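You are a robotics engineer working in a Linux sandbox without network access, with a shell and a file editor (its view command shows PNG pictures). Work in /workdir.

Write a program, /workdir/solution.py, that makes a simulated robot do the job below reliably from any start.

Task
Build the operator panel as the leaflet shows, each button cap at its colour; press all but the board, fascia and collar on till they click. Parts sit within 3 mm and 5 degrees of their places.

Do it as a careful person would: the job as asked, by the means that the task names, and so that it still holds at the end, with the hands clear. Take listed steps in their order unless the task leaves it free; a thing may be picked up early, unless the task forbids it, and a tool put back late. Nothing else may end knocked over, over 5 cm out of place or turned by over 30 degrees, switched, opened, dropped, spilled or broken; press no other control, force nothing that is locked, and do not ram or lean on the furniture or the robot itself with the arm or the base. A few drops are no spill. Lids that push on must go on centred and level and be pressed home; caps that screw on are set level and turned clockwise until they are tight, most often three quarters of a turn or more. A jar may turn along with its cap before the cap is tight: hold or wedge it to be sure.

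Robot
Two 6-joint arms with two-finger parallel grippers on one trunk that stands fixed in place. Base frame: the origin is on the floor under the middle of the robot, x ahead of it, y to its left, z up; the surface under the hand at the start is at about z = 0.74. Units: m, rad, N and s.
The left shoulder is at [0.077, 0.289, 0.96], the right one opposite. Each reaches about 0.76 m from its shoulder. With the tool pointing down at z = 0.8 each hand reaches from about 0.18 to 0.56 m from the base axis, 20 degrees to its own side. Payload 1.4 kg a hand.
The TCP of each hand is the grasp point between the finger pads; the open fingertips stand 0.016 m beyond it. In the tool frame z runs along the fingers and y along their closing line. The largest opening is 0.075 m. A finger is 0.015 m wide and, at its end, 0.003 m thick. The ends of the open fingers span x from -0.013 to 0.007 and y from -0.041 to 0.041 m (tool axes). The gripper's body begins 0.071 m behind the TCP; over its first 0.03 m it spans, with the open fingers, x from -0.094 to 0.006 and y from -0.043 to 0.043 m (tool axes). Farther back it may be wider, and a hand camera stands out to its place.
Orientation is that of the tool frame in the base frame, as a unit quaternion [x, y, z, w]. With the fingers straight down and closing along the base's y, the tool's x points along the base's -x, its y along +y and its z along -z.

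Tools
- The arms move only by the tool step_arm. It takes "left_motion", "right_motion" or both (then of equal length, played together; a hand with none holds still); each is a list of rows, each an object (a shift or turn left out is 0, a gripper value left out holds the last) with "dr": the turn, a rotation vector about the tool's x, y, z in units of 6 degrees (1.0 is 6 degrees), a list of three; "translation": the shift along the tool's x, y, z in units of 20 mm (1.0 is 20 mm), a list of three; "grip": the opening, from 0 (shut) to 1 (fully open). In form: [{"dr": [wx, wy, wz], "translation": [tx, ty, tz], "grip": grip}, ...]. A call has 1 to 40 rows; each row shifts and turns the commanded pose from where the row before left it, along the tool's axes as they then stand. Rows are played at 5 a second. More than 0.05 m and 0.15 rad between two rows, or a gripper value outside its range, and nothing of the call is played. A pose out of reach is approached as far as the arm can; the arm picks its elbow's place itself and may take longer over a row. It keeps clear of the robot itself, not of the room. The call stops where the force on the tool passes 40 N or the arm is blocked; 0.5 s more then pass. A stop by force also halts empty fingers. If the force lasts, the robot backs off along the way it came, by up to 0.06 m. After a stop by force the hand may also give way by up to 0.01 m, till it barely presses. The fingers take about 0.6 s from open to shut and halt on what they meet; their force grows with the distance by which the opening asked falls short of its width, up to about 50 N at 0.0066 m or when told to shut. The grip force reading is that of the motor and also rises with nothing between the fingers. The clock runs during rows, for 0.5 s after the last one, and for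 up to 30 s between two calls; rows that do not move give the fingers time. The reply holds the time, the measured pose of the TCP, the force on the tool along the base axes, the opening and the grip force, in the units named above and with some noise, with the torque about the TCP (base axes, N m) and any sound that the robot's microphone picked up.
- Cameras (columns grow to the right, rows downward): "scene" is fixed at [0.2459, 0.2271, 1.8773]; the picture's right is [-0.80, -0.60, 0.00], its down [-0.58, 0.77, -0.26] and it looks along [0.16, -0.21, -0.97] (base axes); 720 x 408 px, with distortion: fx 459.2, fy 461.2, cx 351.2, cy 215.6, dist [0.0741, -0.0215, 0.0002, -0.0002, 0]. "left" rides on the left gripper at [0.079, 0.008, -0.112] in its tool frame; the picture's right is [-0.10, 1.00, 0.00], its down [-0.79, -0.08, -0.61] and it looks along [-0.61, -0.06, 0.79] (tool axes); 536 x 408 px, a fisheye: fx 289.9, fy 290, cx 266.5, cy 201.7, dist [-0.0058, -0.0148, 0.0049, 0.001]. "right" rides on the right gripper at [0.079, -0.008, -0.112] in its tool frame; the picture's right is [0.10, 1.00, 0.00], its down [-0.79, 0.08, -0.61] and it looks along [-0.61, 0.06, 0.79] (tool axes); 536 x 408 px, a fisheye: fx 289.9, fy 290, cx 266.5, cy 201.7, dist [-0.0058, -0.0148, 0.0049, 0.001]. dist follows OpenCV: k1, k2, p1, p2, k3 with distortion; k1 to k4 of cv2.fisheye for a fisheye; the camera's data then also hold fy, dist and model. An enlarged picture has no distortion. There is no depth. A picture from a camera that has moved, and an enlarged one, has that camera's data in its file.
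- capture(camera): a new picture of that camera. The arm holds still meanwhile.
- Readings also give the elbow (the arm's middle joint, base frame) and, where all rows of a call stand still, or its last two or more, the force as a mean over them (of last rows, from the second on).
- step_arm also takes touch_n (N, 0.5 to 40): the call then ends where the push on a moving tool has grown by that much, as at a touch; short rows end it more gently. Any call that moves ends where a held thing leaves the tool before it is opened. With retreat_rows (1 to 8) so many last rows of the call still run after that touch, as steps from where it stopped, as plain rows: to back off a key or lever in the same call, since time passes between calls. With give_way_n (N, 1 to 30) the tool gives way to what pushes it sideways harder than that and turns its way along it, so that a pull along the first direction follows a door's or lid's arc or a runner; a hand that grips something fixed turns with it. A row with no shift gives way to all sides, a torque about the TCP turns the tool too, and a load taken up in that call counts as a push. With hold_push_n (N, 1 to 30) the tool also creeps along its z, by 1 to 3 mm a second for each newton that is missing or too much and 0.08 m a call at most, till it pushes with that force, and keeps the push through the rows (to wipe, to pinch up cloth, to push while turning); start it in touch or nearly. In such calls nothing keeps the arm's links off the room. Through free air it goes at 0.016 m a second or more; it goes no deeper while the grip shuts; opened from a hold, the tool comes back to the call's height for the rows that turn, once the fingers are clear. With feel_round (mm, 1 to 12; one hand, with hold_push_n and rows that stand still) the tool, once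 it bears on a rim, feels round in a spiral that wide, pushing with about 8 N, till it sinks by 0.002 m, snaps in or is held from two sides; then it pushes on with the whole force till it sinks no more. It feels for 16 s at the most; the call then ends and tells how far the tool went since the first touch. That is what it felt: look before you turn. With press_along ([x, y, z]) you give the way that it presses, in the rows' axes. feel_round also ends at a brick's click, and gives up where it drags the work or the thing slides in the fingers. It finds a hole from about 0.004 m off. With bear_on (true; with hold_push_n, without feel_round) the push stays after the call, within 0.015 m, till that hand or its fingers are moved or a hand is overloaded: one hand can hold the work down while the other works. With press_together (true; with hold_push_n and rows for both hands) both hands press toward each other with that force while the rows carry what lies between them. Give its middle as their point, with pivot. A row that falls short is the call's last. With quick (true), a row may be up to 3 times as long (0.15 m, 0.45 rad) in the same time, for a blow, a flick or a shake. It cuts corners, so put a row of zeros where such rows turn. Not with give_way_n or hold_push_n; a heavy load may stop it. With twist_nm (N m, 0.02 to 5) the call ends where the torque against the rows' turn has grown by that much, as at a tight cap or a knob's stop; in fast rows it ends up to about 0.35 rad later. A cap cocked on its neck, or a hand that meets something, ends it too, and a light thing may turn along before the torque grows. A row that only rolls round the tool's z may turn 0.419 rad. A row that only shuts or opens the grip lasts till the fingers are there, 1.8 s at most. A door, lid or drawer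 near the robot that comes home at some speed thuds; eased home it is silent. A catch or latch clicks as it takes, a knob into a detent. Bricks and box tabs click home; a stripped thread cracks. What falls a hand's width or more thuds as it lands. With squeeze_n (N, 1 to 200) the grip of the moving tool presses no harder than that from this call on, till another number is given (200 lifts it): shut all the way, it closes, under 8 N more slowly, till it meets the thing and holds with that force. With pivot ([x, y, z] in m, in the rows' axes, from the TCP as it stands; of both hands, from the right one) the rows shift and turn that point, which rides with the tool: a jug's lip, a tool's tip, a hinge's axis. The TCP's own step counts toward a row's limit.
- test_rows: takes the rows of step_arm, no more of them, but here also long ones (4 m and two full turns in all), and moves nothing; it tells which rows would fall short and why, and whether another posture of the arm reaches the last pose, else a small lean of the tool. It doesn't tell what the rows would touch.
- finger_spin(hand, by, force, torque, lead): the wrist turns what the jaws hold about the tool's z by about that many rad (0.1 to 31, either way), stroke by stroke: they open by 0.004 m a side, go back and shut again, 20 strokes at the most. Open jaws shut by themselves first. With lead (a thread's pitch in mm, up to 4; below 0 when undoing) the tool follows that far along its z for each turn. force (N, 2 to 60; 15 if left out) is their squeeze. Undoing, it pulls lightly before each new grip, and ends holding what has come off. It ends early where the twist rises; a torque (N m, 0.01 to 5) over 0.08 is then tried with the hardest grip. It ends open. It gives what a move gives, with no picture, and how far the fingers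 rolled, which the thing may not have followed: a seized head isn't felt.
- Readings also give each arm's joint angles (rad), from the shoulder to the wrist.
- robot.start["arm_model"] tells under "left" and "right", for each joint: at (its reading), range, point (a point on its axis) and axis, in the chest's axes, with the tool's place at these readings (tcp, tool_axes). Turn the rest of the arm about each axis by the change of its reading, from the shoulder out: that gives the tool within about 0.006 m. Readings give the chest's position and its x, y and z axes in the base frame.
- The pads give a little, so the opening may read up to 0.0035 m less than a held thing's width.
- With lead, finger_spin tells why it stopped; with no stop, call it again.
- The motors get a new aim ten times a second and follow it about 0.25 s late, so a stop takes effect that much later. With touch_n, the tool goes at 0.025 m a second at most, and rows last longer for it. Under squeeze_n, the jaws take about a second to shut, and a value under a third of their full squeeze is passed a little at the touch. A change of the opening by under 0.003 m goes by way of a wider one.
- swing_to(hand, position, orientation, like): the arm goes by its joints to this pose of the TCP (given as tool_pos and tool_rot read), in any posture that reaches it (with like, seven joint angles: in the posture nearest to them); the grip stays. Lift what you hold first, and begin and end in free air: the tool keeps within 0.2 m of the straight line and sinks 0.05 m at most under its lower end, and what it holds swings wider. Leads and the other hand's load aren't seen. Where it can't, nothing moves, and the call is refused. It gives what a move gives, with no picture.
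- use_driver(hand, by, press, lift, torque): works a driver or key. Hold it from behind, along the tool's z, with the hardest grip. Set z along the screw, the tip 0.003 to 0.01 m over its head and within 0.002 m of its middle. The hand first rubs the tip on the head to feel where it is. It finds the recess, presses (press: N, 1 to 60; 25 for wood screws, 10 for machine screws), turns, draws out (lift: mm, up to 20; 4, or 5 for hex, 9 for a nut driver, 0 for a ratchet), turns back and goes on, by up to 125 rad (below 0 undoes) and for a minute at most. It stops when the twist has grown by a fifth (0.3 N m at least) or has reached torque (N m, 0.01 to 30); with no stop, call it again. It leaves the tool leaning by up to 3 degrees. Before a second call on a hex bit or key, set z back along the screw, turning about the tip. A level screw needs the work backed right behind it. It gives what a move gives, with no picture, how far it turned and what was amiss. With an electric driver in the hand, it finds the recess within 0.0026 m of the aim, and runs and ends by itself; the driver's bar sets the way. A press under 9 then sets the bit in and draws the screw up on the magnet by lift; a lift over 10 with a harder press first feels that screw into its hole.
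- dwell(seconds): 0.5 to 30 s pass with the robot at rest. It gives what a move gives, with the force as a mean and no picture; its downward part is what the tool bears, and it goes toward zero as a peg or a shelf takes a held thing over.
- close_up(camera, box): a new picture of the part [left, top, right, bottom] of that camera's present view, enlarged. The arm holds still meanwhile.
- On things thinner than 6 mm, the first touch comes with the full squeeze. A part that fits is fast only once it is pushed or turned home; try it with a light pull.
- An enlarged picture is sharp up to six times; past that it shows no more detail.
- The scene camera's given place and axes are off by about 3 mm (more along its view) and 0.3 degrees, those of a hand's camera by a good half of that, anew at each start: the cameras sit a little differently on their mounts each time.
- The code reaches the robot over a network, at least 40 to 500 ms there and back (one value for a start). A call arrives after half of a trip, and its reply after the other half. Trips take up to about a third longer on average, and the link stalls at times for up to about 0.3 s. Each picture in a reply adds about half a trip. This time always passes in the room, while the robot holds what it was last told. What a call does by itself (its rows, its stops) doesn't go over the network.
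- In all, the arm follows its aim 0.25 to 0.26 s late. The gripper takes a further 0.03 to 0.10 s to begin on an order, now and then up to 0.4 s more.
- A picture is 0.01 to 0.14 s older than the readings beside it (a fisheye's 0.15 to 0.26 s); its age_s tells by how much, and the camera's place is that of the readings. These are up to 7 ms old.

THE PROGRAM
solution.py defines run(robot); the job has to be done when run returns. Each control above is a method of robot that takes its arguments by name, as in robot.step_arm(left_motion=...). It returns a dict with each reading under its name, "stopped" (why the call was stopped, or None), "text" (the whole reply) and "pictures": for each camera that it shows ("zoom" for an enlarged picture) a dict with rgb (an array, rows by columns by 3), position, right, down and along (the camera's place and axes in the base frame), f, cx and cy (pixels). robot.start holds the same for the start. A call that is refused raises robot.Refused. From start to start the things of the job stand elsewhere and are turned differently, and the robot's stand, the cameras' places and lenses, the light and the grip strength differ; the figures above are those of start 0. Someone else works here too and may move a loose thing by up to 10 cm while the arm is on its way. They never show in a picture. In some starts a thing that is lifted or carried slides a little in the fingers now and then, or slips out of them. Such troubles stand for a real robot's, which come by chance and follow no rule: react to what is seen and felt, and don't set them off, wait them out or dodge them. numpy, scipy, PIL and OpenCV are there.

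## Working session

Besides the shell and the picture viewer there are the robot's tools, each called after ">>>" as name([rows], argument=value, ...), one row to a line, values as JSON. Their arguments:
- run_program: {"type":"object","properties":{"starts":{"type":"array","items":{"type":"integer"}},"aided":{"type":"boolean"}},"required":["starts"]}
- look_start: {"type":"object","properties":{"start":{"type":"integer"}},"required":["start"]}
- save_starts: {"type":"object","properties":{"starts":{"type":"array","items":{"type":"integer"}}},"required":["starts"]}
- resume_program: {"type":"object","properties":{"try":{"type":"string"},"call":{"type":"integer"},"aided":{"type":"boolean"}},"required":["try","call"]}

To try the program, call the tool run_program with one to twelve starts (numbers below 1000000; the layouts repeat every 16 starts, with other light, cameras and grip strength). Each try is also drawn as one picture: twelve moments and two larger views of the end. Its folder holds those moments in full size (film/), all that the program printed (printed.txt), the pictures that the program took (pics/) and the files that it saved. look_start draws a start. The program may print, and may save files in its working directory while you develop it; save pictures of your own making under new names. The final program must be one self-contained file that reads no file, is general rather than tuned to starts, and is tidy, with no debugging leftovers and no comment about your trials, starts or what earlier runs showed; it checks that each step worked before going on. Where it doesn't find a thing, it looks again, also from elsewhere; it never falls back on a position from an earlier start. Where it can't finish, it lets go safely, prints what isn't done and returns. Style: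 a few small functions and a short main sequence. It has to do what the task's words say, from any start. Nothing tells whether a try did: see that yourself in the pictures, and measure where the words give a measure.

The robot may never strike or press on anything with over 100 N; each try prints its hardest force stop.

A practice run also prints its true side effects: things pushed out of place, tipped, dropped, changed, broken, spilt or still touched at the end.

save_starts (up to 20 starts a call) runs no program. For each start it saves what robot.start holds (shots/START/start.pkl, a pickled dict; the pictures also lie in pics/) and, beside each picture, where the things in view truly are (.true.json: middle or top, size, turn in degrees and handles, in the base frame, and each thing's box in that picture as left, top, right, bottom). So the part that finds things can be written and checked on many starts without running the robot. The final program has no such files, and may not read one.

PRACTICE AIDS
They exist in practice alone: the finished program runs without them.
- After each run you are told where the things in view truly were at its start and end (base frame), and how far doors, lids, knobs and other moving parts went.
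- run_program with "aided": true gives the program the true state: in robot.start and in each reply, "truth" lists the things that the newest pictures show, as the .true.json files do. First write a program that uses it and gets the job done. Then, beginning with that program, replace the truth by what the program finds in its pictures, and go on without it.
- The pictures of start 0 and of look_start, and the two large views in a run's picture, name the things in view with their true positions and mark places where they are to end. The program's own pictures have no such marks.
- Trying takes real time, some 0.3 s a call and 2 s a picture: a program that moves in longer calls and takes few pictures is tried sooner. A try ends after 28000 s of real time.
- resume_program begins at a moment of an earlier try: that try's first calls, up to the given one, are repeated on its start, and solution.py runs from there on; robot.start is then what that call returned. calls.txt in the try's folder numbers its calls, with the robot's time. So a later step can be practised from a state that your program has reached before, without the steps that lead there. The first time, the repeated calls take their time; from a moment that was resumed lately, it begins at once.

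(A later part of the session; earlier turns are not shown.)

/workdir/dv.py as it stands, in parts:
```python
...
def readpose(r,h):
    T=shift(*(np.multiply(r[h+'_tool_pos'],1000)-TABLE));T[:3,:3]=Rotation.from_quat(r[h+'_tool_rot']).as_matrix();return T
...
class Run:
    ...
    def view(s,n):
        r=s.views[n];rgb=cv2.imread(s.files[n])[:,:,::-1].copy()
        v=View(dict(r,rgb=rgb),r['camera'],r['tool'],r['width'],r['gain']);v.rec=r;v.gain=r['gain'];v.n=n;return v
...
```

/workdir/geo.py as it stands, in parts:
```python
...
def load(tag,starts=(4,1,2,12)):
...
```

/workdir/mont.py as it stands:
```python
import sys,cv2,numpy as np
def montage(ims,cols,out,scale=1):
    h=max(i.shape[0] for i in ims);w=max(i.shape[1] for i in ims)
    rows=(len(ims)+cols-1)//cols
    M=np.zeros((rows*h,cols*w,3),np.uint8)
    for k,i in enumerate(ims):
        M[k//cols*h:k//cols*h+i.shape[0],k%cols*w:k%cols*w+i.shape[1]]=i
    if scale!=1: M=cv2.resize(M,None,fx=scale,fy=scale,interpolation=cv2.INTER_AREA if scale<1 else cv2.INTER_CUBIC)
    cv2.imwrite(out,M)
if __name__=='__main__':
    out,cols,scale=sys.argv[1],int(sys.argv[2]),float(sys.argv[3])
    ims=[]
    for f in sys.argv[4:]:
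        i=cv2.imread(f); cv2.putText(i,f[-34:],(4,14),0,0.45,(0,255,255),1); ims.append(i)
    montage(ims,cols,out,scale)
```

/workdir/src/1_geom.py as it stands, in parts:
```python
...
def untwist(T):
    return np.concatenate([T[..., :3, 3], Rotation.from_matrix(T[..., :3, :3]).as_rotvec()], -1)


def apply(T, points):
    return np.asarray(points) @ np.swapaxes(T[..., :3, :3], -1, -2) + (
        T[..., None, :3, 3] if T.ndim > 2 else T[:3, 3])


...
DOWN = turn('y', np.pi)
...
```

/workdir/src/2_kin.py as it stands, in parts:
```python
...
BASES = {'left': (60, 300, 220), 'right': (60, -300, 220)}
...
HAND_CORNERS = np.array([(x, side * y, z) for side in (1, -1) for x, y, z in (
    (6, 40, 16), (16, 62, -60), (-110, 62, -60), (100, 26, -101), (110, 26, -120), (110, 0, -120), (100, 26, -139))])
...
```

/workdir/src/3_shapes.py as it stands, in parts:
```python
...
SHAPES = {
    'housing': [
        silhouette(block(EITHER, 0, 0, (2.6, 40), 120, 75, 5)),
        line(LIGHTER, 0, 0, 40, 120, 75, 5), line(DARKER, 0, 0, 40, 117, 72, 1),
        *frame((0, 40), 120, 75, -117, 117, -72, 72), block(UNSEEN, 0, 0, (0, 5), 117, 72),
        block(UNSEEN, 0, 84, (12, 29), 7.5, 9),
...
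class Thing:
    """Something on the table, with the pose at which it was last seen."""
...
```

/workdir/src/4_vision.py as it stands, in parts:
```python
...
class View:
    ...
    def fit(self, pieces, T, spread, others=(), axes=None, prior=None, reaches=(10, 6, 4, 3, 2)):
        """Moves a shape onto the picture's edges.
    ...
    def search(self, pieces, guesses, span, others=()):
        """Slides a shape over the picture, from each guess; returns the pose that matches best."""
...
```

```bash
cd /workdir && cp -r src old/src_ctx7a && cat dv.py hooks.py x/dbg.py x/full.py lg.py ov.sh sh.py ed.py; nproc; free -g
```

```text
# development helpers (offline)
import glob,pickle,sys,json
for _f in sorted(glob.glob('/workdir/src/[0-9]*.py')): exec(compile(open(_f).read(),_f,'exec'))
from mont import montage
np.set_printoptions(precision=2,suppress=True,linewidth=190)
def readpose(r,h):
    T=shift(*(np.multiply(r[h+'_tool_pos'],1000)-TABLE));T[:3,:3]=Rotation.from_quat(r[h+'_tool_rot']).as_matrix();return T
PAL=dict(red=(0,0,255),orange=(0,128,255),yellow=(0,255,255),green=(0,200,0),blue=(255,0,0),bench=(200,170,130),black=(40,40,40),white=(255,255,255))
def labels(v,gain=None):
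    im=np.zeros_like(v.rgb)
    for k,m in v.colours.items(): im[m]=PAL[k]
    return im
def overlay(v,items,scale=1,text='',im=None):
    im=cv2.resize(v.rgb[:,:,::-1].copy(),None,fx=scale,fy=scale) if im is None else im
    for pieces,T,*others in items:
        P,n,sh=v.outline(pieces,T,*others)
        if len(P)<2: continue
        uv=v.pixels(apply(T,P));way,w=v.edges(uv,n,sh,2)
        for u,e,ww in zip(uv,way,w): cv2.circle(im,tuple(np.round(((u+.5)*scale-.5)*16).astype(int)),14,(0,255,0) if abs(e)<1.2 and ww>0 else(0,0,255),-1,cv2.LINE_AA,4)
    for i,t in enumerate(text.split('\n')): cv2.putText(im,t,(4,16+18*i),0,.55,(0,0,0),3);cv2.putText(im,t,(4,16+18*i),0,.55,(0,255,255),1)
    return im
def oldview(p): return View(p,picture_pose(p),readpose(p['r'],p['cam']),p['r'][p['cam']+'_width']*1000,np.ones(3))
class Run:
    def __init__(s,name):
        s.dir=glob.glob(f'/workdir/runs/{name}')[0];s.d=pickle.load(open(s.dir+'/rec.pkl','rb'));s.views={v['n']:v for v in s.d['views']};s.fits=s.d['fits'];s.calls=s.d['calls']
        fs=sorted(glob.glob(s.dir+'/pics/*_zoom.png'),key=lambda f:int(f.split('/')[-1].split('_')[0]));s.files=dict(zip(list(s.views)[::-1],fs[::-1]))
    def view(s,n):
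        r=s.views[n];rgb=cv2.imread(s.files[n])[:,:,::-1].copy()
        v=View(dict(r,rgb=rgb),r['camera'],r['tool'],r['width'],r['gain']);v.rec=r;v.gain=r['gain'];v.n=n;return v
    def show(s,ns,cols=4,scale=.8,out='v/a.png',last=False):
        ims=[]
        for n in ns:
            v=s.view(n);F=[f for f in s.fits if f['n']==n];by={}
            for f in F:
                if f['q']>=by.get(f['kind'],{'q':-1})['q'] or last: by[f['kind']]=f
            ims.append(overlay(v,[(f['pieces'] or SHAPES[f['kind']],f['T'],[Thing(*o) for o in f['others']]) for f in by.values()],text='%d %s %s\n'%(n,v.rec['side'],v.rec['caller'])+'\n'.join('%s %.2f'%(f['kind'],f['q']) for f in by.values())))
        montage(ims,cols,out,scale)
_h=open('/workdir/hooks.py').read();exec(_h[_h.index('def plain'):_h.index('def snap')]+_h[_h.index('def unplain'):_h.index('def restore')])
def state(name,n=None):
    d=pickle.load(open(glob.glob(f'/workdir/runs/{name}')[0]+'/rec.pkl','rb'))['snaps'];return unplain(None,d[n or max(d)])

# ==== development hooks (never part of the final program)
import pickle, time, sys, traceback
np.set_printoptions(precision=2, suppress=True, linewidth=190)
LOG = open('log.txt', 'w', buffering=1)
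def log(*a): print(*a, file=LOG)
class Rec:
    def __init__(s, robot):
        s._r = robot; s.start = robot.start; s.Refused = robot.Refused; s.n = 0; s.t0 = time.time(); s.views = []; s.fits = []; s.calls = []; s.tag = ''; s.last = robot.start; s.wait = 0; s.more = {}
    def __getattr__(s, name):
        def call(**k):
            t = time.time(); r = getattr(s._r, name)(**k); s.wait += time.time() - t; s.n += 1; s.last = r
            s.calls.append((s.n, name, k, {a: b for a, b in r.items() if a != 'pictures'}))
            extra = said(r) if name in ('step_arm', 'dwell') else ''
            if extra and not extra.startswith('heard: snap') and 'as much as was ask' not in extra: log('   !', s.n, extra[:200])
            return r
        return call
    def save(s):
        pickle.dump(dict(views=s.views, fits=s.fits, calls=s.calls, start=s.start, **s.more), open('rec.pkl', 'wb'))
REC = None
_close_up = Arm.close_up
def _cu(self, box):
    v = _close_up(self, box); v.n = REC.n
    REC.views.append(dict(n=REC.n, side=self.side, f=v.f, cx=v.c[0], cy=v.c[1], camera=v.camera, tool=v.tool, width=self.width, reading=self.reading, tag=REC.tag, gain=self.gain, caller=sys._getframe(1).f_code.co_name + '<' + sys._getframe(2).f_code.co_name))
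    return v
Arm.close_up = _cu
_fit = View.fit
def _f(self, pieces, T, spread, others=(), **k):
    out = _fit(self, pieces, T, spread, others, **k)
    kind = next((a for a, b in SHAPES.items() if b is pieces), None)
    REC.fits.append(dict(n=getattr(self, 'n', -1), kind=kind, pieces=None if kind else [(np.float32(a), b, c) for a, b, c in pieces], T0=T, spread=spread, others=[(o.kind, o.pose) for o in others], k=k, T=out[0], q=out[1], cov=out[2], caller=sys._getframe(1).f_code.co_name))
    return out
View.fit = _f
real_run = run
def run(robot):
    global REC
    REC = Rec(robot)
    try: experiment(REC)
    except Exception: traceback.print_exc(file=sys.stdout, limit=-4)
    REC.save(); print('calls', REC.n, 'real %.0f wait %.0f' % (time.time() - REC.t0, REC.wait))
def plain(arms, bench, **extra):
    return pickle.dumps(dict(arms=[dict({k: v for k, v in a.__dict__.items() if k not in ('robot', 'calibration', 'picture', 'reply', 'other', 'hold')}, picture={k: v for k, v in a.picture.items() if k != 'rgb'}, terms=a.calibration.terms, sights=a.calibration.sights) for a in arms],
        things=[{k: v for k, v in t.__dict__.items() if k not in ('pieces', 'solids', 'points', 'boxes', 'size', 'middle')} for t in bench.things], bench={k: v for k, v in bench.__dict__.items() if k not in ('things', 'stands', 'votes')}, extra=extra))
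def snap(arms, bench, label='', **extra):
    REC.more.setdefault('snaps', {})[REC.n] = plain(arms, bench, **extra); log('@%d %s' % (REC.n, label))
def unplain(R, data):
    d = pickle.loads(data); arms = []
    for s in d['arms']:
        a = Arm.__new__(Arm); a.calibration = Calibration(s['side']); a.calibration.terms = s.pop('terms'); a.calibration.sights = s.pop('sights'); s.pop('base', None); a.__dict__.update(s); a.robot = R; a.hold = None; a.at_rest = False; arms.append(a)
    arms[0].other, arms[1].other = arms[::-1]
    things = []
    for s in d['things']:
        t = Thing(s['kind'], s['pose'], s['colour']); t.__dict__.update(s); things.append(t)
    bench = Bench(things[0]); bench.__dict__.update(d['bench']); bench.things = things
    bench.votes = -50 * norm((bench.stands - bench.one('leaflet').pose)[:, :3] * [200, 200, 0, 1], axis=(1, 2))
    return arms, bench, d['extra']
def restore(R, run, n):
    R.n = n
    return unplain(R, pickle.load(open('/workdir/runs/%s/rec.pkl' % run, 'rb'))['snaps'][n])
def tw(T): return untwist(T) * [1, 1, 1, 57.3, 57.3, 57.3]
def said(reply): return ' | '.join(l for l in reply['text'].split('\n') if l and not l.startswith(('left_', 'right_', 'chest', 'stops so far', 't:', 'left joints', 'right joints')))
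def wrapf(name,after=None,before=None):
    f=globals()[name]
    def g(*a,**k):
        pre=before(*a,**k) if before else None
        r=f(*a,**k)
        if after: after(r,pre,*a,**k)
        return r
    globals()[name]=g
f1=lambda v:' '.join('%.1f'%x for x in v)
lastq=lambda:'%d q%.2f'%(REC.fits[-1]['n'],REC.fits[-1]['q'])
CUR={}
def pitch_of(m,T=None):
    T=(m.start if T is None else T)@m.grasp.tool;return np.arctan2(T[2,0]*-1,-T[2,2])/DEG
wrapf('sight',lambda r,p,arm,b,t:log('  sight',lastq() if r is not t.pose else '%d hidden'%REC.n,'st%.2f'%steepness((arm.pose@arm.mount)[:3,3],t),f1(tw(inv(t.pose)@r)[[0,1,2,5]])))
def _pk(b,m): CUR.clear();log('=====',REC.n,m.thing,m.arm.side[0],'p%.0f w%.0f'%(pitch_of(m),m.grasp.width),m.start[:2,3].round(),'->',m.end[:2,3].round(),'FINAL' if m.final else 'aside',*(['tipped',m.thing.tipped,'-> p%.0f tilt %.0f'%(pitch_of(m,m.end),tilt(m.end)/DEG)] if m.thing.tipped else []),*(['SKEW'] if not m.thing.round and abs(m.turn[0,1])>.1 else []))
wrapf('pick',lambda r,p,b,m:log('  REPLAN') if not r else log('  picked w%.1f'%m.arm.hold.width,f1(tw(inv(m.grasp.tool@PAD)@m.arm.hold.tool@PAD)[[0,2,4]])),_pk)
wrapf('check_hold',lambda r,p,v,b,h:log('  hold',lastq(),f1(tw(inv(PAD)@inv(h.tool)@p@PAD))),lambda v,b,h:h.tool.copy())
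wrapf('find_shift',lambda r,p,v,l,pt,o:log('  shift',lastq(),'joint %.2f'%REC.fits[-2]['q'],f1(apply(r,pt)-pt),'refine',f1(apply(REC.fits[-1]['T']@inv(REC.fits[-1]['T0']),pt)-pt)))
def _lu(r,p,arm,*a): CUR.update(h=arm.hold,pose=r)
wrapf('line_up',_lu)
def rel(arm): return f1(tw(inv(shift(*CUR['pose'][:3,3]))@arm.pose@inv(CUR['h'].tool)@inv(CUR['pose'])@shift(*CUR['pose'][:3,3])))
def wrapm(name):
    f=getattr(Arm,name)
    def g(s,*a,**k):
        n=REC.n;r=f(s,*a,**k)
        log('   ',REC.n,name,'x%d'%(REC.n-n),f1(a[2:]),':',rel(s) if CUR and s.hold else f1((s.pose-a[0])[:3,3]),'Fz %.1f'%s.force,'SNAP' if s.clicked() and s.hold or s.clicked() and name=='press' else '')
        return r
    setattr(Arm,name,g)
wrapm('lower');wrapm('press')
wrapf('enter',lambda r,p,*a:r or log('  CAUGHT',REC.n))
wrapf('thumb',before=lambda *a:log('  THUMB'))
wrapf('inspect',lambda r,p,*a:log('  inspect',lastq(),f1(tw(inv(REC.fits[-1]['T0'])@REC.fits[-1]['T']))))
wrapf('recover',before=lambda arms,b,t:log('  RECOVER',REC.n,t))
wrapf('read_colours',lambda r,p,a,b,s:log('  colours',REC.n,*[x.colour for x in s]))
SEATS=steps_of_leaflet();steps_of_leaflet=lambda:SEATS
def _sn(r,p,arms,bench,*a): snap(arms,bench,'',seats=[(s.done,s.colour) for s in sum(SEATS,[])])
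wrapf('make_room',_sn);wrapf('fill_seat',_sn)
wrapf('first_look',lambda r,p,arms:snap(arms,r,'surveyed'))
def go_on(R,run,n,count=99):
    arms,bench,x=restore(R,run,n);seats=sum(SEATS,[])
    for s,(d,c) in zip(seats,x.get('seats',())): s.done,s.colour=d,c
    if 'seats' not in x: search(arms,bench,bench.one('housing').centre());persist(arms,bench,partial(make_room,arms,bench,seats))
    for step in SEATS:
        while count and not all(s.done for s in step): persist(arms,bench,partial(fill_seat,arms,bench,step));count-=1
exec(open('/workdir/x/dbg.py').read())
def experiment(R): real_run(R)
# lg.py RUN [from to]: compact log
import sys,re,glob
L=[l.rstrip() for l in open(glob.glob('runs/'+sys.argv[1])[0]+'/log.txt')]
L=[re.sub(r'stops so far: \d+(, the hardest at \d+ N)?( \| )?','',l) for l in L]
L=[l for l in L if not re.match(r'\s+! \d+\s*$',l) and 'as much as was ask' not in l and 'changed by as much' not in l]
a,b=map(int,sys.argv[2:4]) if len(sys.argv)>2 else (0,0)
n=0
for l in L:
    m=re.match(r'(?:=====|@|  RECOVER|  sight|  hold|  shift|   !|   ) ?(\d+) ',l+' ')
    if m: n=int(m.group(1))
    if (a<=n<=b) if b else re.match('=====|  RECOVER|   !|  REPLAN|  THUMB|  CAUGHT',l): print(l[:150])
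# ov.sh RUNPREFIX : one compact line per start
for d in runs/$1*; do echo "--- $d"; python lg.py ${d#runs/} | sed 's/=====//; s/\[[^]]*\] -> \[[^]]*\]//; s/ FINAL//; s/CAUGHT [0-9]*/C/; s/  */ /g; s/^ //' | cut -c1-110 | paste -sd'|' | sed 's/|C/ C/g'; done
from dv import *
r=Run(sys.argv[1]);ns=list(map(int,sys.argv[2].split(','))) if len(sys.argv)>2 else list(r.views)
r.show(ns,cols=int(sys.argv[3]) if len(sys.argv)>3 else 3,scale=float(sys.argv[4]) if len(sys.argv)>4 else .9)
def sub(p,*pairs):
    p='/workdir/'+p;s=open(p).read()
    for a,b in pairs:
        assert s.count(a)==1,(p,a,s.count(a))
        s=s.replace(a,b)
    open(p,'w').write(s)
def cut(path,a,b,new):
    p='/workdir/'+path;s=open(p).read();assert s.count(a)==1,(a,s.count(a));i=s.index(a);j=s.index(b,i) if b else len(s);open(p,'w').write(s[:i]+new+s[j:])
2
               total        used        free      shared  buff/cache   available
Mem:               3           0           3           0           0           3
Swap:              0           0           0
```

```bash
cd /workdir && bash ov.sh 028 | cut -c1-2500; python lg.py 028_start38 136 240
```

```text
--- runs/028_start38
136 rivet l p55 w14 aside C|174 board l p15 w15 aside|203 board l p15 w34 |RECOVER 206 the board is not where it was|210 board l p15 w34 |RECOVER 213 the board is not where it was|217 board l p15 w34 |RECOVER 220 the board is not where it was|224 board l p15 w34 |RECOVER 227 the board is not where it was|231 board l p15 w34 
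--- runs/028_start39
139 screen l p35 w72 aside|165 knob l p40 w22 aside|191 board l p35 w15 |RECOVER 211 the housing is not where it was|231 board l p5 w47  C|280 screen l p20 w32 |RECOVER 283 the screen is not where it was|291 screen l p20 w32 |316 relay l p5 w22 |346 relay r p25 w18 |377 yellow cap r p10 w18 aside|404 knob r p10 w22 aside|433 mushroom r p25 w36 aside|458 rivet r p15 w14 aside|487 fascia r p35 w70 aside|514 fascia l p45 w70 |549 rivet r p10 w14 |575 rivet l p10 w14 |601 rivet l p20 w14 |627 rivet r p25 w14 |655 window l p25 w48 |704 yellow cap l p10 w18 |730 white cap l p10 w18 |756 green cap l p10 w18 |THUMB|796 green cap r p15 w18 |821 orange cap r p20 w18 |848 blue cap r p25 w18 |875 knob l p10 w22 |902 knob l p20 w22 |REPLAN|905 knob l p20 w22 |930 collar r p20 w44 |964 mushroom l p25 w36 
--- runs/028_start40
145 board l p10 w34 |179 screen l p-10 w32  C C C C|253 relay l p10 w22 |280 relay l p15 w22 |308 fascia r p35 w35 |342 rivet l p10 w14 |RECOVER 346 the rivet is not where it was|352 rivet l p10 w14 |RECOVER 357 the rivet is not where it was|363 rivet l p10 w14 |RECOVER 367 the rivet is not where it was|373 rivet l p10 w14 |RECOVER 377 the rivet is not where it was|383 rivet l p10 w14 |REPLAN|387 rivet l p15 w14 |411 rivet r p15 w14 |438 rivet r p0 w14 |RECOVER 441 the rivet is not where it was|445 rivet r p30 w14 aside tipped 1 -> p30 tilt 90|! 446 right hand out of reach, approached as far as the arm can: row 17 (row 17: the arm would meet the robot'|! 457 right hand out of reach, approached as far as the arm can: row 2 (row 2: the arm would meet the robot's |! 458 right hand out of reach, approached as far as the arm can: row 1 (row 1: the arm would meet the robot's |! 461 right hand out of reach, approached as far as the arm can: row 1 (row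 1: the arm would meet the robot's |! 462 right hand out of reach, approached as far as the arm can: row 1 (row 1: the arm would meet the robot's |RECOVER 463 the fingers did not get down to the rivet|467 rivet r p30 w14 aside tipped 1 -> p30 tilt 90|! 468 right hand out of reach, approached as far as the arm can: row 17 (row 17: the arm would meet the robot'|! 485 right hand out of reach, approached as far as the arm can: row 1 (row 1: the arm would meet the robot's |! 487 right hand out of reach, approached as far as the arm can: row 1 (row 1: the arm would meet the robot's |RECOVER 488 the fingers did not get down to the rivet|492 rivet r p30 w14 aside tipped 1 -> p30 tilt 90|! 493 right hand out of reach, approached as far as the arm can: row 17 (row 17: the arm would meet the robot'|! 509 right hand out of reach, approached as far as the arm can: row 1 (row 1: the arm would meet the robot's |! 510 right hand out of reach, approached as far as the arm can: row 1 (row 1: the arm would meet the robot's |RECOVER 511 the fingers did not get down to the rivet|515 rivet r p30 w14 aside tipped 1 -> p30 tilt 90|! 516 right hand out of reach, approached as far as the arm can: row 17 (row 17: the arm would meet the robot'|! 526 right hand out of reach, approached as far as the arm can: row 2 (row 2: the arm would meet the robot's |! 531 right hand out of reach, approached as far as the arm can: row 1 (row 1: the arm would meet the robot's |! 532 right hand out of reach, approached as far as the arm can: row 1 (row 1: the a
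--- runs/028_start50
134 relay l p50 w18 aside|REPLAN|138 rivet l p50 w14 aside|162 board l p25 w34 |198 screen l p45 w32 |224 relay l p15 w22 |252 relay l p50 w22 aside SKEW|280 relay l p25 w22 |REPLAN|283 relay l p25 w22 |310 knob r p10 w22 aside|338 fascia r p35 w70 aside|366 fascia l p45 w70 aside|397 fascia l p20 w70 |RECOVER 412 the fingers did not get down to the fascia|420 fascia l p20 w70 |RECOVER 433 the fingers did not get down to the fascia|441 fascia l p20 w70 |475 rivet l p10 w14 |500 rivet r p15 w14 |526 rivet l p25 w14 |553 rivet r p40 w14 |580 window l p50 w48 |616 white cap l p10 w18 |644 green cap r p20 w18 |671 green cap l p20 w18 |699 yellow cap r p25 w18 |725 orange cap r p30 w18 |753 blue cap r p35 w18  C C|808 knob l p20 w22 |834 knob r p50 w22  C C C C|918 collar r p30 w44 |949 mushroom r p35 w36  C
@136 surveyed
===== 136 rivet l p55 w14 [735.  -1.] -> [434.  45.] aside
  sight 139 q0.98 st0.44 -2.8 1.6 0.0 0.0
  sight 142 q0.88 st0.35 -2.0 1.1 -0.0 0.0
    145 lower x3  : 0.3 -0.1 1.9 Fz 0.8
  sight 145 hidden st0.24 0.0 -0.0 0.0 -0.0
    148 lower x3  : -2.7 0.8 -4.3 Fz 0.0
  picked w12.3 5.4 0.9 0.3
  hold 153 q0.93 -1.2 -0.3 -0.3 0.1 -0.1 -0.1
  shift 153 q0.97 joint 0.97 -1.0 1.3 -1.1 refine 0.1 -0.0 -0.0
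    156 lower x2  : 1.3 -1.2 17.6 -0.1 -0.3 -0.1 Fz 0.2
    158 lower x2  : 1.1 -1.3 13.9 -0.5 -0.9 -0.0 Fz 10.2
    159 press x1 4.0 : 0.9 -0.3 12.9 -0.6 -0.9 0.1 Fz 9.0
    160 lower x1  : 0.6 -0.5 12.0 -0.5 -0.6 0.1 Fz 16.3
  CAUGHT 160
  hold 165 q1.00 -0.1 0.2 0.1 0.0 0.7 -0.0
  shift 165 q0.95 joint 0.95 0.5 0.6 -1.0 refine 0.1 -0.0 -0.0
    168 lower x2  : -2.7 1.7 15.7 0.1 0.3 0.2 Fz 0.9
    172 lower x4  : -0.3 -0.0 2.3 -0.5 -0.6 -0.1 Fz 11.1
@174
===== 174 board l p15 w15 [681. 317.] -> [632. 300.] aside
  sight 177 q0.77 st0.69 -1.9 -2.7 0.2 -0.0
    182 lower x5  : -1.1 0.3 -2.8 Fz -0.7
  sight 184 q0.77 st0.62 -0.0 -0.4 0.3 0.0
    188 lower x4  : -0.9 0.7 1.2 Fz 1.3
  picked w15.0 0.8 -1.6 0.1
  hold 193 q0.86 0.0 0.4 -0.2 -0.3 -0.3 0.1
    197 lower x3  : 0.5 0.6 3.5 -0.1 -0.2 0.2 Fz -1.7
    201 lower x4  : 2.2 1.1 -0.2 0.4 -0.5 -0.1 Fz 3.0
===== 203 board l p15 w34 [632. 300.] -> [584. -23.] FINAL
  RECOVER 206 the board is not where it was
===== 210 board l p15 w34 [630. 301.] -> [584. -23.] FINAL
  RECOVER 213 the board is not where it was
===== 217 board l p15 w34 [631. 301.] -> [584. -23.] FINAL
  RECOVER 220 the board is not where it was
===== 224 board l p15 w34 [631. 301.] -> [584. -23.] FINAL
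  RECOVER 227 the board is not where it was
===== 231 board l p15 w34 [630. 301.] -> [584. -23.] FINAL
  sight 234 q0.63 st0.71 -0.3 4.4 0.2 -0.5
    239 lower x5  : -1.7 -0.3 -3.8 Fz 0.9
```

```bash
cd /workdir && python lg.py 028_start40 335 365; echo; python lg.py 028_start40 438 520 | cut -c1-260
```

```text
    338 lower x9  : -0.0 0.8 -0.2 0.2 0.1 -0.0 Fz 2.2
  shift 342 q0.00 joint 0.80 -0.7 2.0 0.7 refine 0.0 0.0 0.0
  inspect 342 q0.79 0.1 0.0 -0.2 -0.3 -0.3 -0.0
@342
===== 342 rivet l p10 w14 [ 457. -122.] -> [514. 169.] FINAL
  RECOVER 346 the rivet is not where it was
===== 352 rivet l p10 w14 [ 454. -116.] -> [514. 169.] FINAL
  RECOVER 357 the rivet is not where it was
===== 363 rivet l p10 w14 [ 453. -116.] -> [514. 169.] FINAL

@438
===== 438 rivet r p0 w14 [ 264. -179.] -> [382. -42.] FINAL
  RECOVER 441 the rivet is not where it was
===== 445 rivet r p30 w14 [ 221. -111.] -> [ 621. -108.] aside tipped 1 -> p30 tilt 90
   ! 446 right hand out of reach, approached as far as the arm can: row 17 (row 17: the arm would meet the robot's body; short by 0.021 m and 0.0 rad)
  sight 448 q0.91 st0.74 -0.0 1.4 -1.8 -0.0
   ! 457 right hand out of reach, approached as far as the arm can: row 2 (row 2: the arm would meet the robot's body; short by 0.003 m and 0.0 rad)
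   ! 458 right hand out of reach, approached as far as the arm can: row 1 (row 1: the arm would meet the robot's body; short by 0.003 m and 0.0 rad)
    458 lower x10  : -1.5 -0.1 18.6 Fz 0.6
  sight 460 q0.94 st0.59 -0.6 -0.2 0.3 -0.0
   ! 461 right hand out of reach, approached as far as the arm can: row 1 (row 1: the arm would meet the robot's body; short by 0.004 m and 0.0 rad)
   ! 462 right hand out of reach, approached as far as the arm can: row 1 (row 1: the arm would meet the robot's body; short by 0.003 m and 0.0 rad)
    462 lower x2  : -1.7 -0.1 32.8 Fz 0.2
  RECOVER 463 the fingers did not get down to the rivet
===== 467 rivet r p30 w14 [ 221. -111.] -> [ 621. -108.] aside tipped 1 -> p30 tilt 90
   ! 468 right hand out of reach, approached as far as the arm can: row 17 (row 17: the arm would meet the robot's body; short by 0.028 m and 0.0 rad)
  sight 470 q0.93 st0.75 0.0 1.5 -1.2 -0.0
    482 lower x12  : -0.0 0.1 15.8 Fz 0.9
  sight 484 q0.94 st0.59 -0.8 -0.2 -0.0 -0.0
   ! 485 right hand out of reach, approached as far as the arm can: row 1 (row 1: the arm would meet the robot's body; short by 0.003 m and 0.0 rad)
   ! 487 right hand out of reach, approached as far as the arm can: row 1 (row 1: the arm would meet the robot's body; short by 0.003 m and 0.0 rad)
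    487 lower x3  : -0.0 0.0 29.7 Fz 0.6
  RECOVER 488 the fingers did not get down to the rivet
===== 492 rivet r p30 w14 [ 220. -112.] -> [ 621. -108.] aside tipped 1 -> p30 tilt 90
   ! 493 right hand out of reach, approached as far as the arm can: row 17 (row 17: the arm would meet the robot's body; short by 0.022 m and 0.0 rad)
  sight 495 q0.91 st0.74 0.1 2.0 -0.8 -0.0
    506 lower x11  : -0.0 -0.3 15.7 Fz 0.6
  sight 508 q0.91 st0.58 -0.8 -0.3 -0.5 -0.0
   ! 509 right hand out of reach, approached as far as the arm can: row 1 (row 1: the arm would meet the robot's body; short by 0.003 m and 0.0 rad)
   ! 510 right hand out of reach, approached as far as the arm can: row 1 (row 1: the arm would meet the robot's body; short by 0.003 m and 0.0 rad)
    510 lower x2  : 0.5 -0.6 29.7 Fz 0.7
  RECOVER 511 the fingers did not get down to the rivet
===== 515 rivet r p30 w14 [ 221. -112.] -> [ 621. -108.] aside tipped 1 -> p30 tilt 90
   ! 516 right hand out of reach, approached as far as the arm can: row 17 (row 17: the arm would meet the robot's body; short by 0.019 m and 0.0 rad)
  sight 518 q0.94 st0.74 -0.0 1.1 -1.8 -0.0
```

```bash
cd /workdir && cat > t34.py <<'E'
from dv import *
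for name in sys.argv[1:]:
    r=Run(name);print(name)
    for f in r.fits:
        if f['caller']!='sight' or f['q']>0.8: continue
        v=r.view(f['n']);others=[Thing(*o) for o in f['others']];pieces=SHAPES[f['kind']];prior=f['k']['prior'];axes=f['k']['axes'];sp=f['spread']
        out=[]
        for span,s in ((8,sp),(8,sp*[1,1,6,5,5,1]),(16,sp),(16,sp*[1,1,6,5,5,1])):
            g=v.search(pieces,[prior],span,others);T,q,_=v.fit(pieces,g,s,others,axes=axes,prior=prior)
            out.append('q%.2f %s'%(q,(untwist(inv(prior)@T)*[1,1,1,57,57,57]).round(1)))
        print(f['n'],f['kind'],v.rec['side'][0],prior[:2,3].round(),out[0][:5],out[1],out[2][:5],out[3])
E
python t34.py 028_start38 028_start39 028_start40 028_start50
```

```text
028_start38
177 board l [681. 317.] q0.77 q0.93 [-1.1 -2.7  2.1 -0.1 -0.2  0. ] q0.77 q0.93 [-1.1 -2.7  2.1 -0.1 -0.2  0. ]
184 board l [683. 320.] q0.77 q0.91 [ 0.8 -0.4  1.9 -0.1 -0.2  0.1] q0.77 q0.91 [ 0.8 -0.4  1.9 -0.1 -0.2  0.1]
206 board l [632. 300.] q0.54 q0.92 [-3.5 -0.1  2.9 -0.2  0.  -0.2] q0.54 q0.92 [-3.5 -0.1  2.9 -0.2  0.  -0.2]
213 board l [630. 301.] q0.60 q0.91 [-1.1  3.   2.6 -0.2  0.  -0.4] q0.60 q0.91 [-1.1  3.   2.6 -0.2  0.  -0.4]
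220 board l [631. 301.] q0.59 q0.92 [-1.4  2.2  2.7 -0.2  0.  -0.3] q0.59 q0.92 [-1.4  2.2  2.7 -0.2  0.  -0.3]
227 board l [631. 301.] q0.56 q0.92 [-0.8  2.4  2.9 -0.2  0.1 -0.4] q0.56 q0.92 [-0.8  2.4  2.9 -0.2  0.1 -0.4]
234 board l [630. 301.] q0.63 q0.92 [-0.8  3.1  2.4 -0.2  0.  -0.4] q0.63 q0.92 [-0.8  3.1  2.4 -0.2  0.  -0.4]
241 board l [634. 299.] q0.53 q0.92 [-1.7 -1.9  2.8 -0.3  0.1  0.2] q0.53 q0.92 [-1.7 -1.9  2.8 -0.3  0.1  0.2]
028_start39
283 screen l [488. 276.] q0.58 q0.72 [0.3 6.6 0.3 0.  1.1 0. ] q0.58 q0.63 [-1.   6.5 -2.4 -0.   0.4 -0. ]
518 fascia l [ 488. -228.] q0.60 q0.60 [-1.2  1.7  0.3 -0.1  0.3  0.1] q0.60 q0.60 [-1.2  1.7  0.3 -0.1  0.3  0. ]
028_start40
148 board l [554. 322.] q0.72 q0.92 [-2.  -0.7  2.3  0.1  0.3 -0. ] q0.72 q0.92 [-2.  -0.7  2.3  0.1  0.3 -0. ]
154 board l [554. 324.] q0.74 q0.92 [-0.6 -0.9  2.   0.1  0.4  0.1] q0.74 q0.92 [-0.6 -0.9  2.   0.1  0.4  0.1]
346 rivet l [ 457. -122.] q0.50 q0.93 [-4.6 -1.3  6.1  0.1  0.2 -0. ] q0.49 q0.93 [-4.6 -1.3  6.1  0.1  0.2 -0. ]
357 rivet l [ 454. -116.] q0.14 q0.16 [-0.1 -4.   1.  -0.  -0.   0. ] q0.15 q0.16 [-0.1 -4.1  1.  -0.  -0.   0. ]
367 rivet l [ 453. -116.] q0.16 q0.18 [-1.  -9.6 -0.  -0.  -0.1 -0. ] q0.18 q0.18 [-0.9 -9.4  0.6 -0.  -0.2 -0. ]
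377 rivet l [ 454. -116.] q0.17 q0.18 [-2.3 -9.4  0.   0.   0.   0. ] q0.16 q0.18 [-2.3 -9.4  0.3  0.1 -0.1 -0. ]
387 rivet l [ 454. -116.] q0.66 q0.95 [-0.6 -8.7  4.5 -0.1  0.1  0. ] q0.68 q0.95 [-0.6 -8.7  4.5 -0.1  0.3  0. ]
441 rivet r [ 264. -179.] q0.00 q0.00 [ 0.  0.  0.  0.  0. -0.] q0.00 q0.00 [ 0.  0.  0.  0.  0. -0.]
028_start50
370 fascia l [ 608. -204.] q0.70 q0.66 [ 3.1 -0.8  0.6 -0.   0.3 -0.7] q0.70 q0.68 [ 3.2 -1.4  0.5  0.1  0.3 -0.1]
373 fascia l [ 612. -205.] q0.65 q0.66 [0.5 1.3 0.  0.  0.2 0.1] q0.64 q0.64 [0.5 1.6 0.  0.  0.2 0.1]
379 fascia l [ 612. -204.] q0.63 q0.59 [ 0.2 -0.3 -0.1  0.1  0.2 -0.7] q0.63 q0.58 [ 0.2 -0.2 -0.1  0.1  0.3 -0.6]
400 fascia l [656. 372.] q0.74 q0.84 [ 3.4 -1.9 -0.7 -0.3  0.6  0. ] q0.74 q0.84 [ 3.4 -1.9 -0.7 -0.3  0.6  0. ]
423 fascia l [657. 373.] q0.74 q0.84 [ 2.1 -2.  -0.8 -0.3  0.5 -0.1] q0.74 q0.84 [ 2.1 -2.  -0.8 -0.3  0.5 -0.1]
444 fascia l [657. 373.] q0.74 q0.84 [ 2.2 -2.1 -0.8 -0.3  0.5 -0. ] q0.74 q0.84 [ 2.2 -2.1 -0.8 -0.3  0.5 -0. ]
```

```bash
cd /workdir && cat > t35.py <<'E'
from dv import *
from collections import defaultdict
D=defaultdict(list)
for name in sys.argv[1:]:
    r=Run(name)
    for f in r.fits:
        if f['caller']!='sight': continue
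        v=r.view(f['n']);others=[Thing(*o) for o in f['others']];pieces=SHAPES[f['kind']];prior=f['k']['prior'];axes=f['k']['axes'];sp=f['spread']
        s=sp*[1,1,12,3,3,1]
        T,q,c=v.fit(pieces,f['T'],s,others,axes=axes,prior=prior)
        if q>.7: D[f['kind']].append((T[2,3]-(2.5 if f['kind']=='rivet' and prior[2,3]>1.5 and abs(prior[0,3]-r.d['fits'][0]['T'][0,3])<0 else 0),np.sqrt(c[2,2]),norm(v.eye-T[:3,3]),f['q'],q,name[-2:],f['n'],v.rec['side'][0]))
for k,L in D.items():
    z=np.array([l[:5] for l in L]);print(k,len(L),'z mean %.1f sd %.1f | sigma %.1f dist %.0f q %.2f -> %.2f'%(z[:,0].mean(),z[:,0].std(),*z[:,1:].mean(0)))
    print('   ',' '.join('%s%s:%.1f'%(l[5],l[7],l[0]) for l in L))
E
python t35.py 028_start38 028_start39 028_start40 028_start50 026_start32 026_start45
```

```text
Traceback (most recent call last):
  File "/workdir/t35.py", line 8, in <module>
    v=r.view(f['n']);others=[Thing(*o) for o in f['others']];pieces=SHAPES[f['kind']];prior=f['k']['prior'];axes=f['k']['axes'];sp=f['spread']
                                                                                                                 ~~~~~~^^^^^^^^
KeyError: 'axes'
```

```bash
cd /workdir && python t35.py 028_start38 028_start39 028_start40 028_start50
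```

```text
rivet 35 z mean 2.0 sd 3.6 | sigma 0.4 dist 187 q 0.92 -> 0.95
    38l:0.1 38l:-0.0 39r:-1.3 39r:-1.4 39r:-0.8 39r:-1.6 39l:-0.5 39l:-1.2 39l:-1.0 39l:-1.5 39r:2.1 39r:2.3 40l:6.2 40l:4.6 40l:4.6 40l:3.4 40r:-0.4 40r:-0.5 40r:7.0 40r:8.0 40r:6.9 40r:8.3 40r:6.6 40r:8.1 40r:7.1 40r:8.3 50l:-1.5 50l:1.6 50l:0.8 50r:-0.9 50r:-1.4 50l:-1.5 50l:-1.6 50r:-0.4 50r:0.0
board 16 z mean 1.7 sd 1.2 | sigma 0.4 dist 233 q 0.73 -> 0.90
    38l:2.2 38l:2.2 38l:2.9 38l:2.7 38l:2.8 38l:3.0 38l:2.5 38l:3.1 39l:-0.1 39l:0.3 39l:0.0 39l:0.4 40l:2.3 40l:2.3 50l:0.0 50l:0.1
screen 8 z mean 0.0 sd 0.7 | sigma 0.2 dist 168 q 0.88 -> 0.90
    39l:-1.0 39l:-0.8 39l:0.0 39l:0.2 40l:1.0 40l:1.3 50l:-0.3 50l:-0.2
knob 15 z mean 0.1 sd 1.0 | sigma 0.2 dist 173 q 0.93 -> 0.92
    39l:-0.4 39r:-0.6 39r:-0.7 39l:-0.3 39l:0.2 39l:-0.5 39l:-0.7 39l:-0.2 50r:-0.6 50r:-0.6 50l:-0.4 50l:-0.3 50r:2.2 50r:2.0 50r:2.0
relay 17 z mean -0.3 sd 0.8 | sigma 0.2 dist 174 q 0.97 -> 0.98
    39l:-0.8 39l:-1.1 39r:0.7 39r:0.4 40l:0.2 40l:0.1 40l:0.8 40l:1.4 50l:-0.6 50l:-1.0 50l:-0.3 50l:-0.4 50l:-0.7 50l:-0.8 50l:-0.9 50l:-1.3 50l:-1.4
cap 26 z mean -0.2 sd 0.7 | sigma 0.2 dist 174 q 0.95 -> 0.95
    39r:-0.7 39r:-1.1 39l:-0.3 39l:-0.4 39l:-0.5 39l:-0.7 39l:-0.1 39l:-0.0 39r:-0.7 39r:-0.5 39r:-0.8 39r:-0.9 39r:0.0 39r:-0.1 50l:-0.5 50l:-0.6 50r:0.4 50r:0.5 50l:0.1 50l:-0.0 50r:-0.5 50r:-0.6 50r:-0.9 50r:-0.6 50r:2.0 50r:1.8
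mushroom 6 z mean 0.4 sd 0.3 | sigma 0.2 dist 171 q 0.96 -> 0.97
    39r:0.3 39r:0.4 39l:0.1 39l:0.1 50r:0.7 50r:0.7
fascia 14 z mean 0.0 sd 0.7 | sigma 0.3 dist 175 q 0.82 -> 0.87
    39r:-0.2 39r:0.1 39l:-0.0 39l:-0.4 40r:0.6 40r:0.7 50r:1.3 50r:1.1 50l:-0.8 50l:-0.4 50l:-0.9 50l:-0.1 50l:-0.9 50l:-0.1
window 5 z mean -0.5 sd 0.2 | sigma 0.1 dist 165 q 0.95 -> 0.95
    39l:-0.4 39l:-0.1 50l:-0.5 50l:-0.7 50l:-0.6
collar 4 z mean -0.4 sd 0.4 | sigma 0.2 dist 169 q 0.94 -> 0.93
    39r:-0.8 39r:-0.8 50r:-0.1 50r:-0.0
```

```bash
cd /workdir && cat > t36.py <<'E'
from dv import *
import os
for d in sorted(glob.glob('runs/0*')):
    if not os.path.exists(d+'/rec.pkl'): continue
    D=pickle.load(open(d+'/rec.pkl','rb'))
    k=0
    for n,name,kw,rep in D['calls']:
        m=re.search(r"(left|right) hand out of reach.*would meet the (.*?); short by ([\d.]+)",rep['text'])
        if m and float(m.group(3))<.006:
            k+=1
            if k>5: break
            side=m.group(1);T=readpose(rep,side);P=apply(T,HAND_CORNERS);b=np.array(BASES[side])
            x,y,z=(P-b).T;beam=np.maximum(x-96,z+110);foot=np.hypot(x,y)-np.interp(z,(-90,0),(40,62))
            print(d[5:],n,side[0],m.group(2),m.group(3),T[:3,3].round(),'beam %.0f'%beam.min(),HAND_CORNERS[beam.argmin()],P[beam.argmin()].round(),'foot %.0f'%foot.min(),'ypr',Rotation.from_matrix((T@DOWN)[:3,:3]).as_euler('ZXY',degrees=True).round())
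E
python t36.py
```

```text
014_start1 274 l robot's body 0.005 [212. -44. 100.] beam 18 [  6 -40  16] [174. -58.  85.] foot 189 ypr [-66.  -2. -11.]
016_start1 274 l robot's body 0.005 [212. -44.  99.] beam 18 [  6 -40  16] [174. -58.  84.] foot 190 ypr [-66.  -2. -11.]
017_start1 274 l robot's body 0.005 [212. -44. 100.] beam 18 [  6 -40  16] [174. -58.  85.] foot 189 ypr [-66.  -2. -11.]
028_start40 457 r robot's body 0.003 [208. -96.  53.] beam 18 [ 6 40 16] [ 174. -117.   35.] foot 140 ypr [125.  -1. -30.]
028_start40 458 r robot's body 0.003 [208. -96.  53.] beam 18 [ 6 40 16] [ 174. -117.   35.] foot 140 ypr [125.  -1. -30.]
028_start40 461 r robot's body 0.004 [208. -96.  53.] beam 18 [ 6 40 16] [ 174. -117.   35.] foot 140 ypr [125.  -1. -30.]
028_start40 462 r robot's body 0.003 [208. -97.  53.] beam 18 [ 6 40 16] [ 174. -117.   35.] foot 139 ypr [125.  -1. -30.]
028_start40 485 r robot's body 0.003 [210. -97.  50.] beam 20 [ 6 40 16] [ 176. -117.   32.] foot 140 ypr [125.  -1. -30.]
```

```bash
cd /workdir && python lg.py 028_start50 397 456; python lg.py 028_start50 834 917
```

```text
===== 397 fascia l p20 w70 [656. 372.] -> [576.  34.] FINAL
  sight 400 q0.74 st0.72 3.4 -1.9 -0.4 -0.1
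    405 lower x5  : -0.9 0.2 1.4 Fz -0.1
  sight 407 q0.85 st0.64 1.3 2.0 -0.0 0.2
    411 lower x4  : 1.9 -0.2 7.1 Fz 2.2
  RECOVER 412 the fingers did not get down to the fascia
===== 420 fascia l p20 w70 [657. 373.] -> [576.  34.] FINAL
  sight 423 q0.74 st0.68 2.0 -2.0 -0.5 -0.1
    426 lower x3  : -2.4 -0.9 0.8 Fz -0.2
  sight 428 q0.83 st0.63 1.4 1.5 0.2 0.1
    432 lower x4  : 1.9 -0.1 7.5 Fz 2.3
  RECOVER 433 the fingers did not get down to the fascia
===== 441 fascia l p20 w70 [657. 373.] -> [576.  34.] FINAL
  sight 444 q0.74 st0.69 2.2 -2.0 -0.4 -0.1
    447 lower x3  : 0.6 0.5 0.8 Fz -0.3
  sight 449 q0.83 st0.63 1.1 1.3 0.2 0.1
    453 lower x4  : -0.4 -0.4 0.0 Fz 0.2
  picked w69.4 0.1 -0.1 0.0
@834
===== 834 knob r p50 w22 [ 647. -457.] -> [565. 121.] FINAL
  sight 838 q0.93 st0.49 3.1 -0.8 1.8 0.0
  sight 841 q0.96 st0.37 0.9 0.1 0.1 -0.0
    845 lower x4  : 0.7 0.4 0.1 Fz 1.4
  sight 847 q0.91 st0.26 0.4 0.2 0.1 -0.0
    849 lower x2  : -3.2 0.9 1.7 Fz -0.1
  picked w20.5 -1.3 -2.8 0.4
  hold 854 q0.97 -0.1 -0.2 -0.0 0.1 -0.8 -0.1
  shift 854 q0.83 joint 0.67 -3.2 1.5 1.3 refine 0.4 0.4 0.2
    857 lower x2  : -0.6 0.4 12.0 -0.1 0.1 0.2 Fz -0.3
    861 lower x4  : 1.7 1.7 7.7 0.5 -0.5 -0.1 Fz 2.7
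    862 press x1 4.0 : 1.7 1.9 7.6 0.5 -0.4 0.1 Fz 1.7
  CAUGHT 862
  hold 867 q1.00 -0.0 0.0 0.1 0.0 -0.3 -0.0
  shift 867 q0.83 joint 0.66 0.6 0.5 1.3 refine 0.3 0.5 0.2
    870 lower x2  : -0.7 -0.3 12.2 -0.3 0.2 0.0 Fz -0.7
    874 lower x4  : 1.7 1.4 7.8 0.3 -0.5 0.0 Fz 0.5
    875 press x1 4.0 : 1.3 2.0 7.7 0.7 -0.8 0.1 Fz 1.9
  CAUGHT 875
  hold 880 q0.97 -0.0 -0.0 0.1 -0.0 -0.1 -0.0
  shift 880 q0.94 joint 0.68 -0.3 0.6 1.4 refine 0.3 0.5 0.2
    883 lower x2  : 0.0 -1.1 12.3 -0.1 -0.0 -0.1 Fz 0.0
    887 lower x4  : 1.3 1.9 7.8 0.8 -0.8 0.1 Fz 2.1
    888 press x1 4.0 : 2.3 0.2 7.5 0.7 -0.6 -0.0 Fz 1.1
  CAUGHT 888
  hold 893 q1.00 -0.0 0.0 0.1 -0.0 -0.2 -0.0
  shift 893 q0.95 joint 0.69 0.7 0.2 1.5 refine 0.3 0.4 0.2
    897 lower x3  : -1.9 -1.1 8.1 -0.2 0.4 -0.0 Fz -0.3
    900 lower x3  : 1.5 1.8 7.8 0.6 -0.8 -0.0 Fz 1.2
    901 press x1 4.0 : 1.5 2.0 7.2 0.7 -1.0 -0.2 Fz 1.3
  CAUGHT 901
  hold 906 q1.00 -0.0 -0.0 0.1 -0.0 -0.1 -0.0
  shift 906 q0.95 joint 0.68 1.4 -0.4 1.7 refine 0.3 0.5 0.2
    910 lower x3  : -0.8 -0.7 11.8 -0.1 0.1 0.1 Fz 1.1
    915 lower x5  : -0.9 -0.4 6.2 -0.0 0.1 0.0 Fz 4.0
    916 press x1 4.0 : -1.5 -0.9 -1.1 -0.0 0.1 -0.3 Fz 3.1 SNAP
```

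```bash
cd /workdir && python lg.py 028_start40 179 252; python lg.py 028_start50 753 807; python lg.py 028_start39 756 795
```

```text
  shift 179 q0.97 joint 0.94 -0.1 -0.7 1.6 refine -0.0 0.2 0.1
  inspect 179 q0.90 0.1 -0.5 0.5 -0.1 0.0 0.2
@179
===== 179 screen l p-10 w32 [288. 429.] -> [470.  73.] FINAL
  sight 182 q0.85 st0.96 0.3 3.3 -0.0 0.1
    186 lower x4  : 0.3 0.7 0.9 Fz 0.5
  sight 188 q0.80 st0.94 -0.2 -0.6 0.7 -0.1
    191 lower x3  : 0.7 0.7 -0.2 Fz 0.7
  picked w31.2 -0.5 0.4 0.1
  hold 196 q0.87 0.2 0.1 -0.3 0.0 0.3 -0.1
  shift 196 q0.84 joint 0.83 -0.6 -0.8 2.2 refine -0.3 0.0 -0.0
    199 lower x2  : -0.8 1.5 6.4 0.5 0.5 -0.1 Fz 0.1
    201 lower x2  : 0.6 -0.3 4.7 0.0 -0.2 -0.1 Fz 6.3
    202 press x1 4.0 : 1.0 0.4 4.5 0.1 -0.4 0.1 Fz 4.1
  CAUGHT 202
  hold 207 q0.95 0.1 -0.0 -0.3 -0.0 0.3 0.0
  shift 207 q0.83 joint 0.85 -1.0 -0.8 2.1 refine -0.3 -0.0 -0.0
    210 lower x2  : -1.9 -1.3 9.2 -0.2 -0.1 -0.0 Fz -0.2
    214 lower x4  : -0.6 -0.2 4.3 0.3 -0.4 0.1 Fz 5.3
    215 press x1 4.0 : 0.1 -0.0 3.9 0.7 -0.6 -0.0 Fz 7.1
  CAUGHT 215
  hold 220 q0.94 0.1 -0.0 -0.2 -0.0 0.3 0.0
  shift 220 q0.87 joint 0.87 0.5 1.2 2.0 refine -0.2 0.0 -0.0
    223 lower x2  : -2.4 -0.2 7.6 0.1 0.1 0.1 Fz -0.5
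    226 lower x3  : -1.2 -1.1 4.5 0.0 -0.3 0.0 Fz 4.9
    227 press x1 4.0 : -0.7 -0.8 4.2 0.5 -0.5 -0.0 Fz 7.9
  CAUGHT 227
  hold 232 q0.94 0.0 -0.0 -0.1 -0.0 0.0 0.0
  shift 232 q0.83 joint 0.85 -0.2 0.2 1.8 refine -0.2 0.0 -0.0
    235 lower x2  : -1.6 2.1 7.5 -0.2 0.1 0.0 Fz 0.2
    238 lower x3  : -0.9 2.0 4.7 0.2 -0.3 -0.1 Fz 5.2
    239 press x1 4.0 : -0.3 2.4 4.3 0.5 -0.6 -0.0 Fz 7.1
  CAUGHT 239
  hold 244 q0.97 0.1 0.0 -0.1 -0.0 0.1 -0.0
  shift 244 q0.84 joint 0.86 -0.6 -1.7 2.2 refine -0.2 0.0 -0.0
    247 lower x2  : 0.1 -3.2 7.2 -0.3 0.1 0.1 Fz 0.4
    250 lower x3  : 1.8 -2.6 4.9 0.0 0.0 -0.1 Fz 6.2
    251 press x1 4.0 : 2.1 -0.5 -1.7 0.5 -0.2 0.0 Fz 4.5 SNAP
@753
===== 753 blue cap r p35 w18 [ 602. -458.] -> [524.  79.] FINAL
  sight 756 q0.93 st0.62 -0.4 0.8 1.5 -0.0
    761 lower x5  : 0.1 -0.8 0.5 Fz -0.1
  sight 763 q0.98 st0.50 0.5 0.9 0.2 -0.0
    766 lower x3  : -0.4 0.4 -0.4 Fz 0.7
  picked w16.6 1.2 0.2 0.0
  hold 771 q1.00 0.5 -0.0 0.5 0.1 0.2 -0.1
  shift 771 q0.89 joint 0.70 0.3 0.4 -0.2 refine -0.0 0.4 0.2
    774 lower x2  : 1.4 -0.7 10.2 -0.1 0.3 -0.1 Fz -0.1
    777 lower x3  : 2.2 2.7 8.3 0.7 -0.9 0.2 Fz 3.3
    778 press x1 4.0 : 2.9 3.9 8.6 0.9 -0.9 -0.0 Fz 4.5
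  CAUGHT 778
  hold 783 q1.00 -0.2 0.0 0.3 0.0 -0.0 -0.0
  shift 783 q0.93 joint 0.68 0.6 -0.6 0.8 refine -0.0 0.4 0.2
    787 lower x3  : -0.1 2.0 12.3 0.2 -0.3 0.1 Fz 0.6
    791 lower x4  : 2.0 2.4 7.7 0.6 -0.7 -0.0 Fz 4.9
    792 press x1 4.0 : 2.6 3.5 7.5 1.1 -0.6 -0.2 Fz 3.2
  CAUGHT 792
  hold 797 q0.96 -0.1 0.0 0.1 0.1 0.0 -0.0
  shift 797 q0.95 joint 0.66 0.2 0.5 0.7 refine -0.0 0.4 0.2
    801 lower x3  : -0.2 -0.3 7.7 -0.1 0.0 0.3 Fz -0.1
    805 lower x4  : 0.1 -0.4 6.5 0.1 -0.1 0.2 Fz 3.7
    806 press x1 4.0 : -0.3 -1.4 -1.2 -0.1 0.4 0.0 Fz 1.6 SNAP
@756
===== 756 green cap l p10 w18 [ 329. -124.] -> [464. 109.] FINAL
  sight 759 q0.92 st0.84 -0.2 0.7 -0.1 -0.0
    764 lower x5  : 0.3 -1.0 0.0 Fz -0.2
  sight 766 q0.99 st0.79 -0.5 0.6 0.0 -0.0
    769 lower x3  : -0.7 0.1 -0.4 Fz 0.1
  picked w16.8 -0.2 0.8 -0.0
  hold 774 q0.96 -0.1 0.2 -0.3 0.2 -8.2 0.0
  shift 774 q0.90 joint 0.65 -1.1 0.8 0.5 refine -0.4 0.4 0.0
    777 lower x2  : -0.3 0.2 9.0 0.1 0.1 0.1 Fz 0.5
    779 lower x2  : 0.9 0.1 2.6 -0.2 -0.3 0.1 Fz 0.5
    780 press x1 13.0 : 0.8 -0.3 -0.3 -0.3 -0.3 -0.1 Fz 0.3
    781 press x1 18.0 : -0.5 -0.7 -0.3 -0.2 -0.2 0.1 Fz 0.1
    782 press x1 23.0 : 0.6 0.2 0.2 -0.3 -0.2 0.2 Fz 1.0
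  THUMB
  shift 787 q0.81 joint 0.75 -0.2 -1.4 0.1 refine -0.3 -0.1 0.2
  inspect 787 q0.91 0.1 0.2 -0.1 0.3 -0.0 -0.3
    793 lower x6  : -0.7 0.0 1.9 Fz 0.7
    794 press x1 13.0 : -1.7 0.6 -0.3 Fz 1.6
    795 press x1 18.0 : -0.6 0.2 0.4 Fz 2.2 SNAP
```

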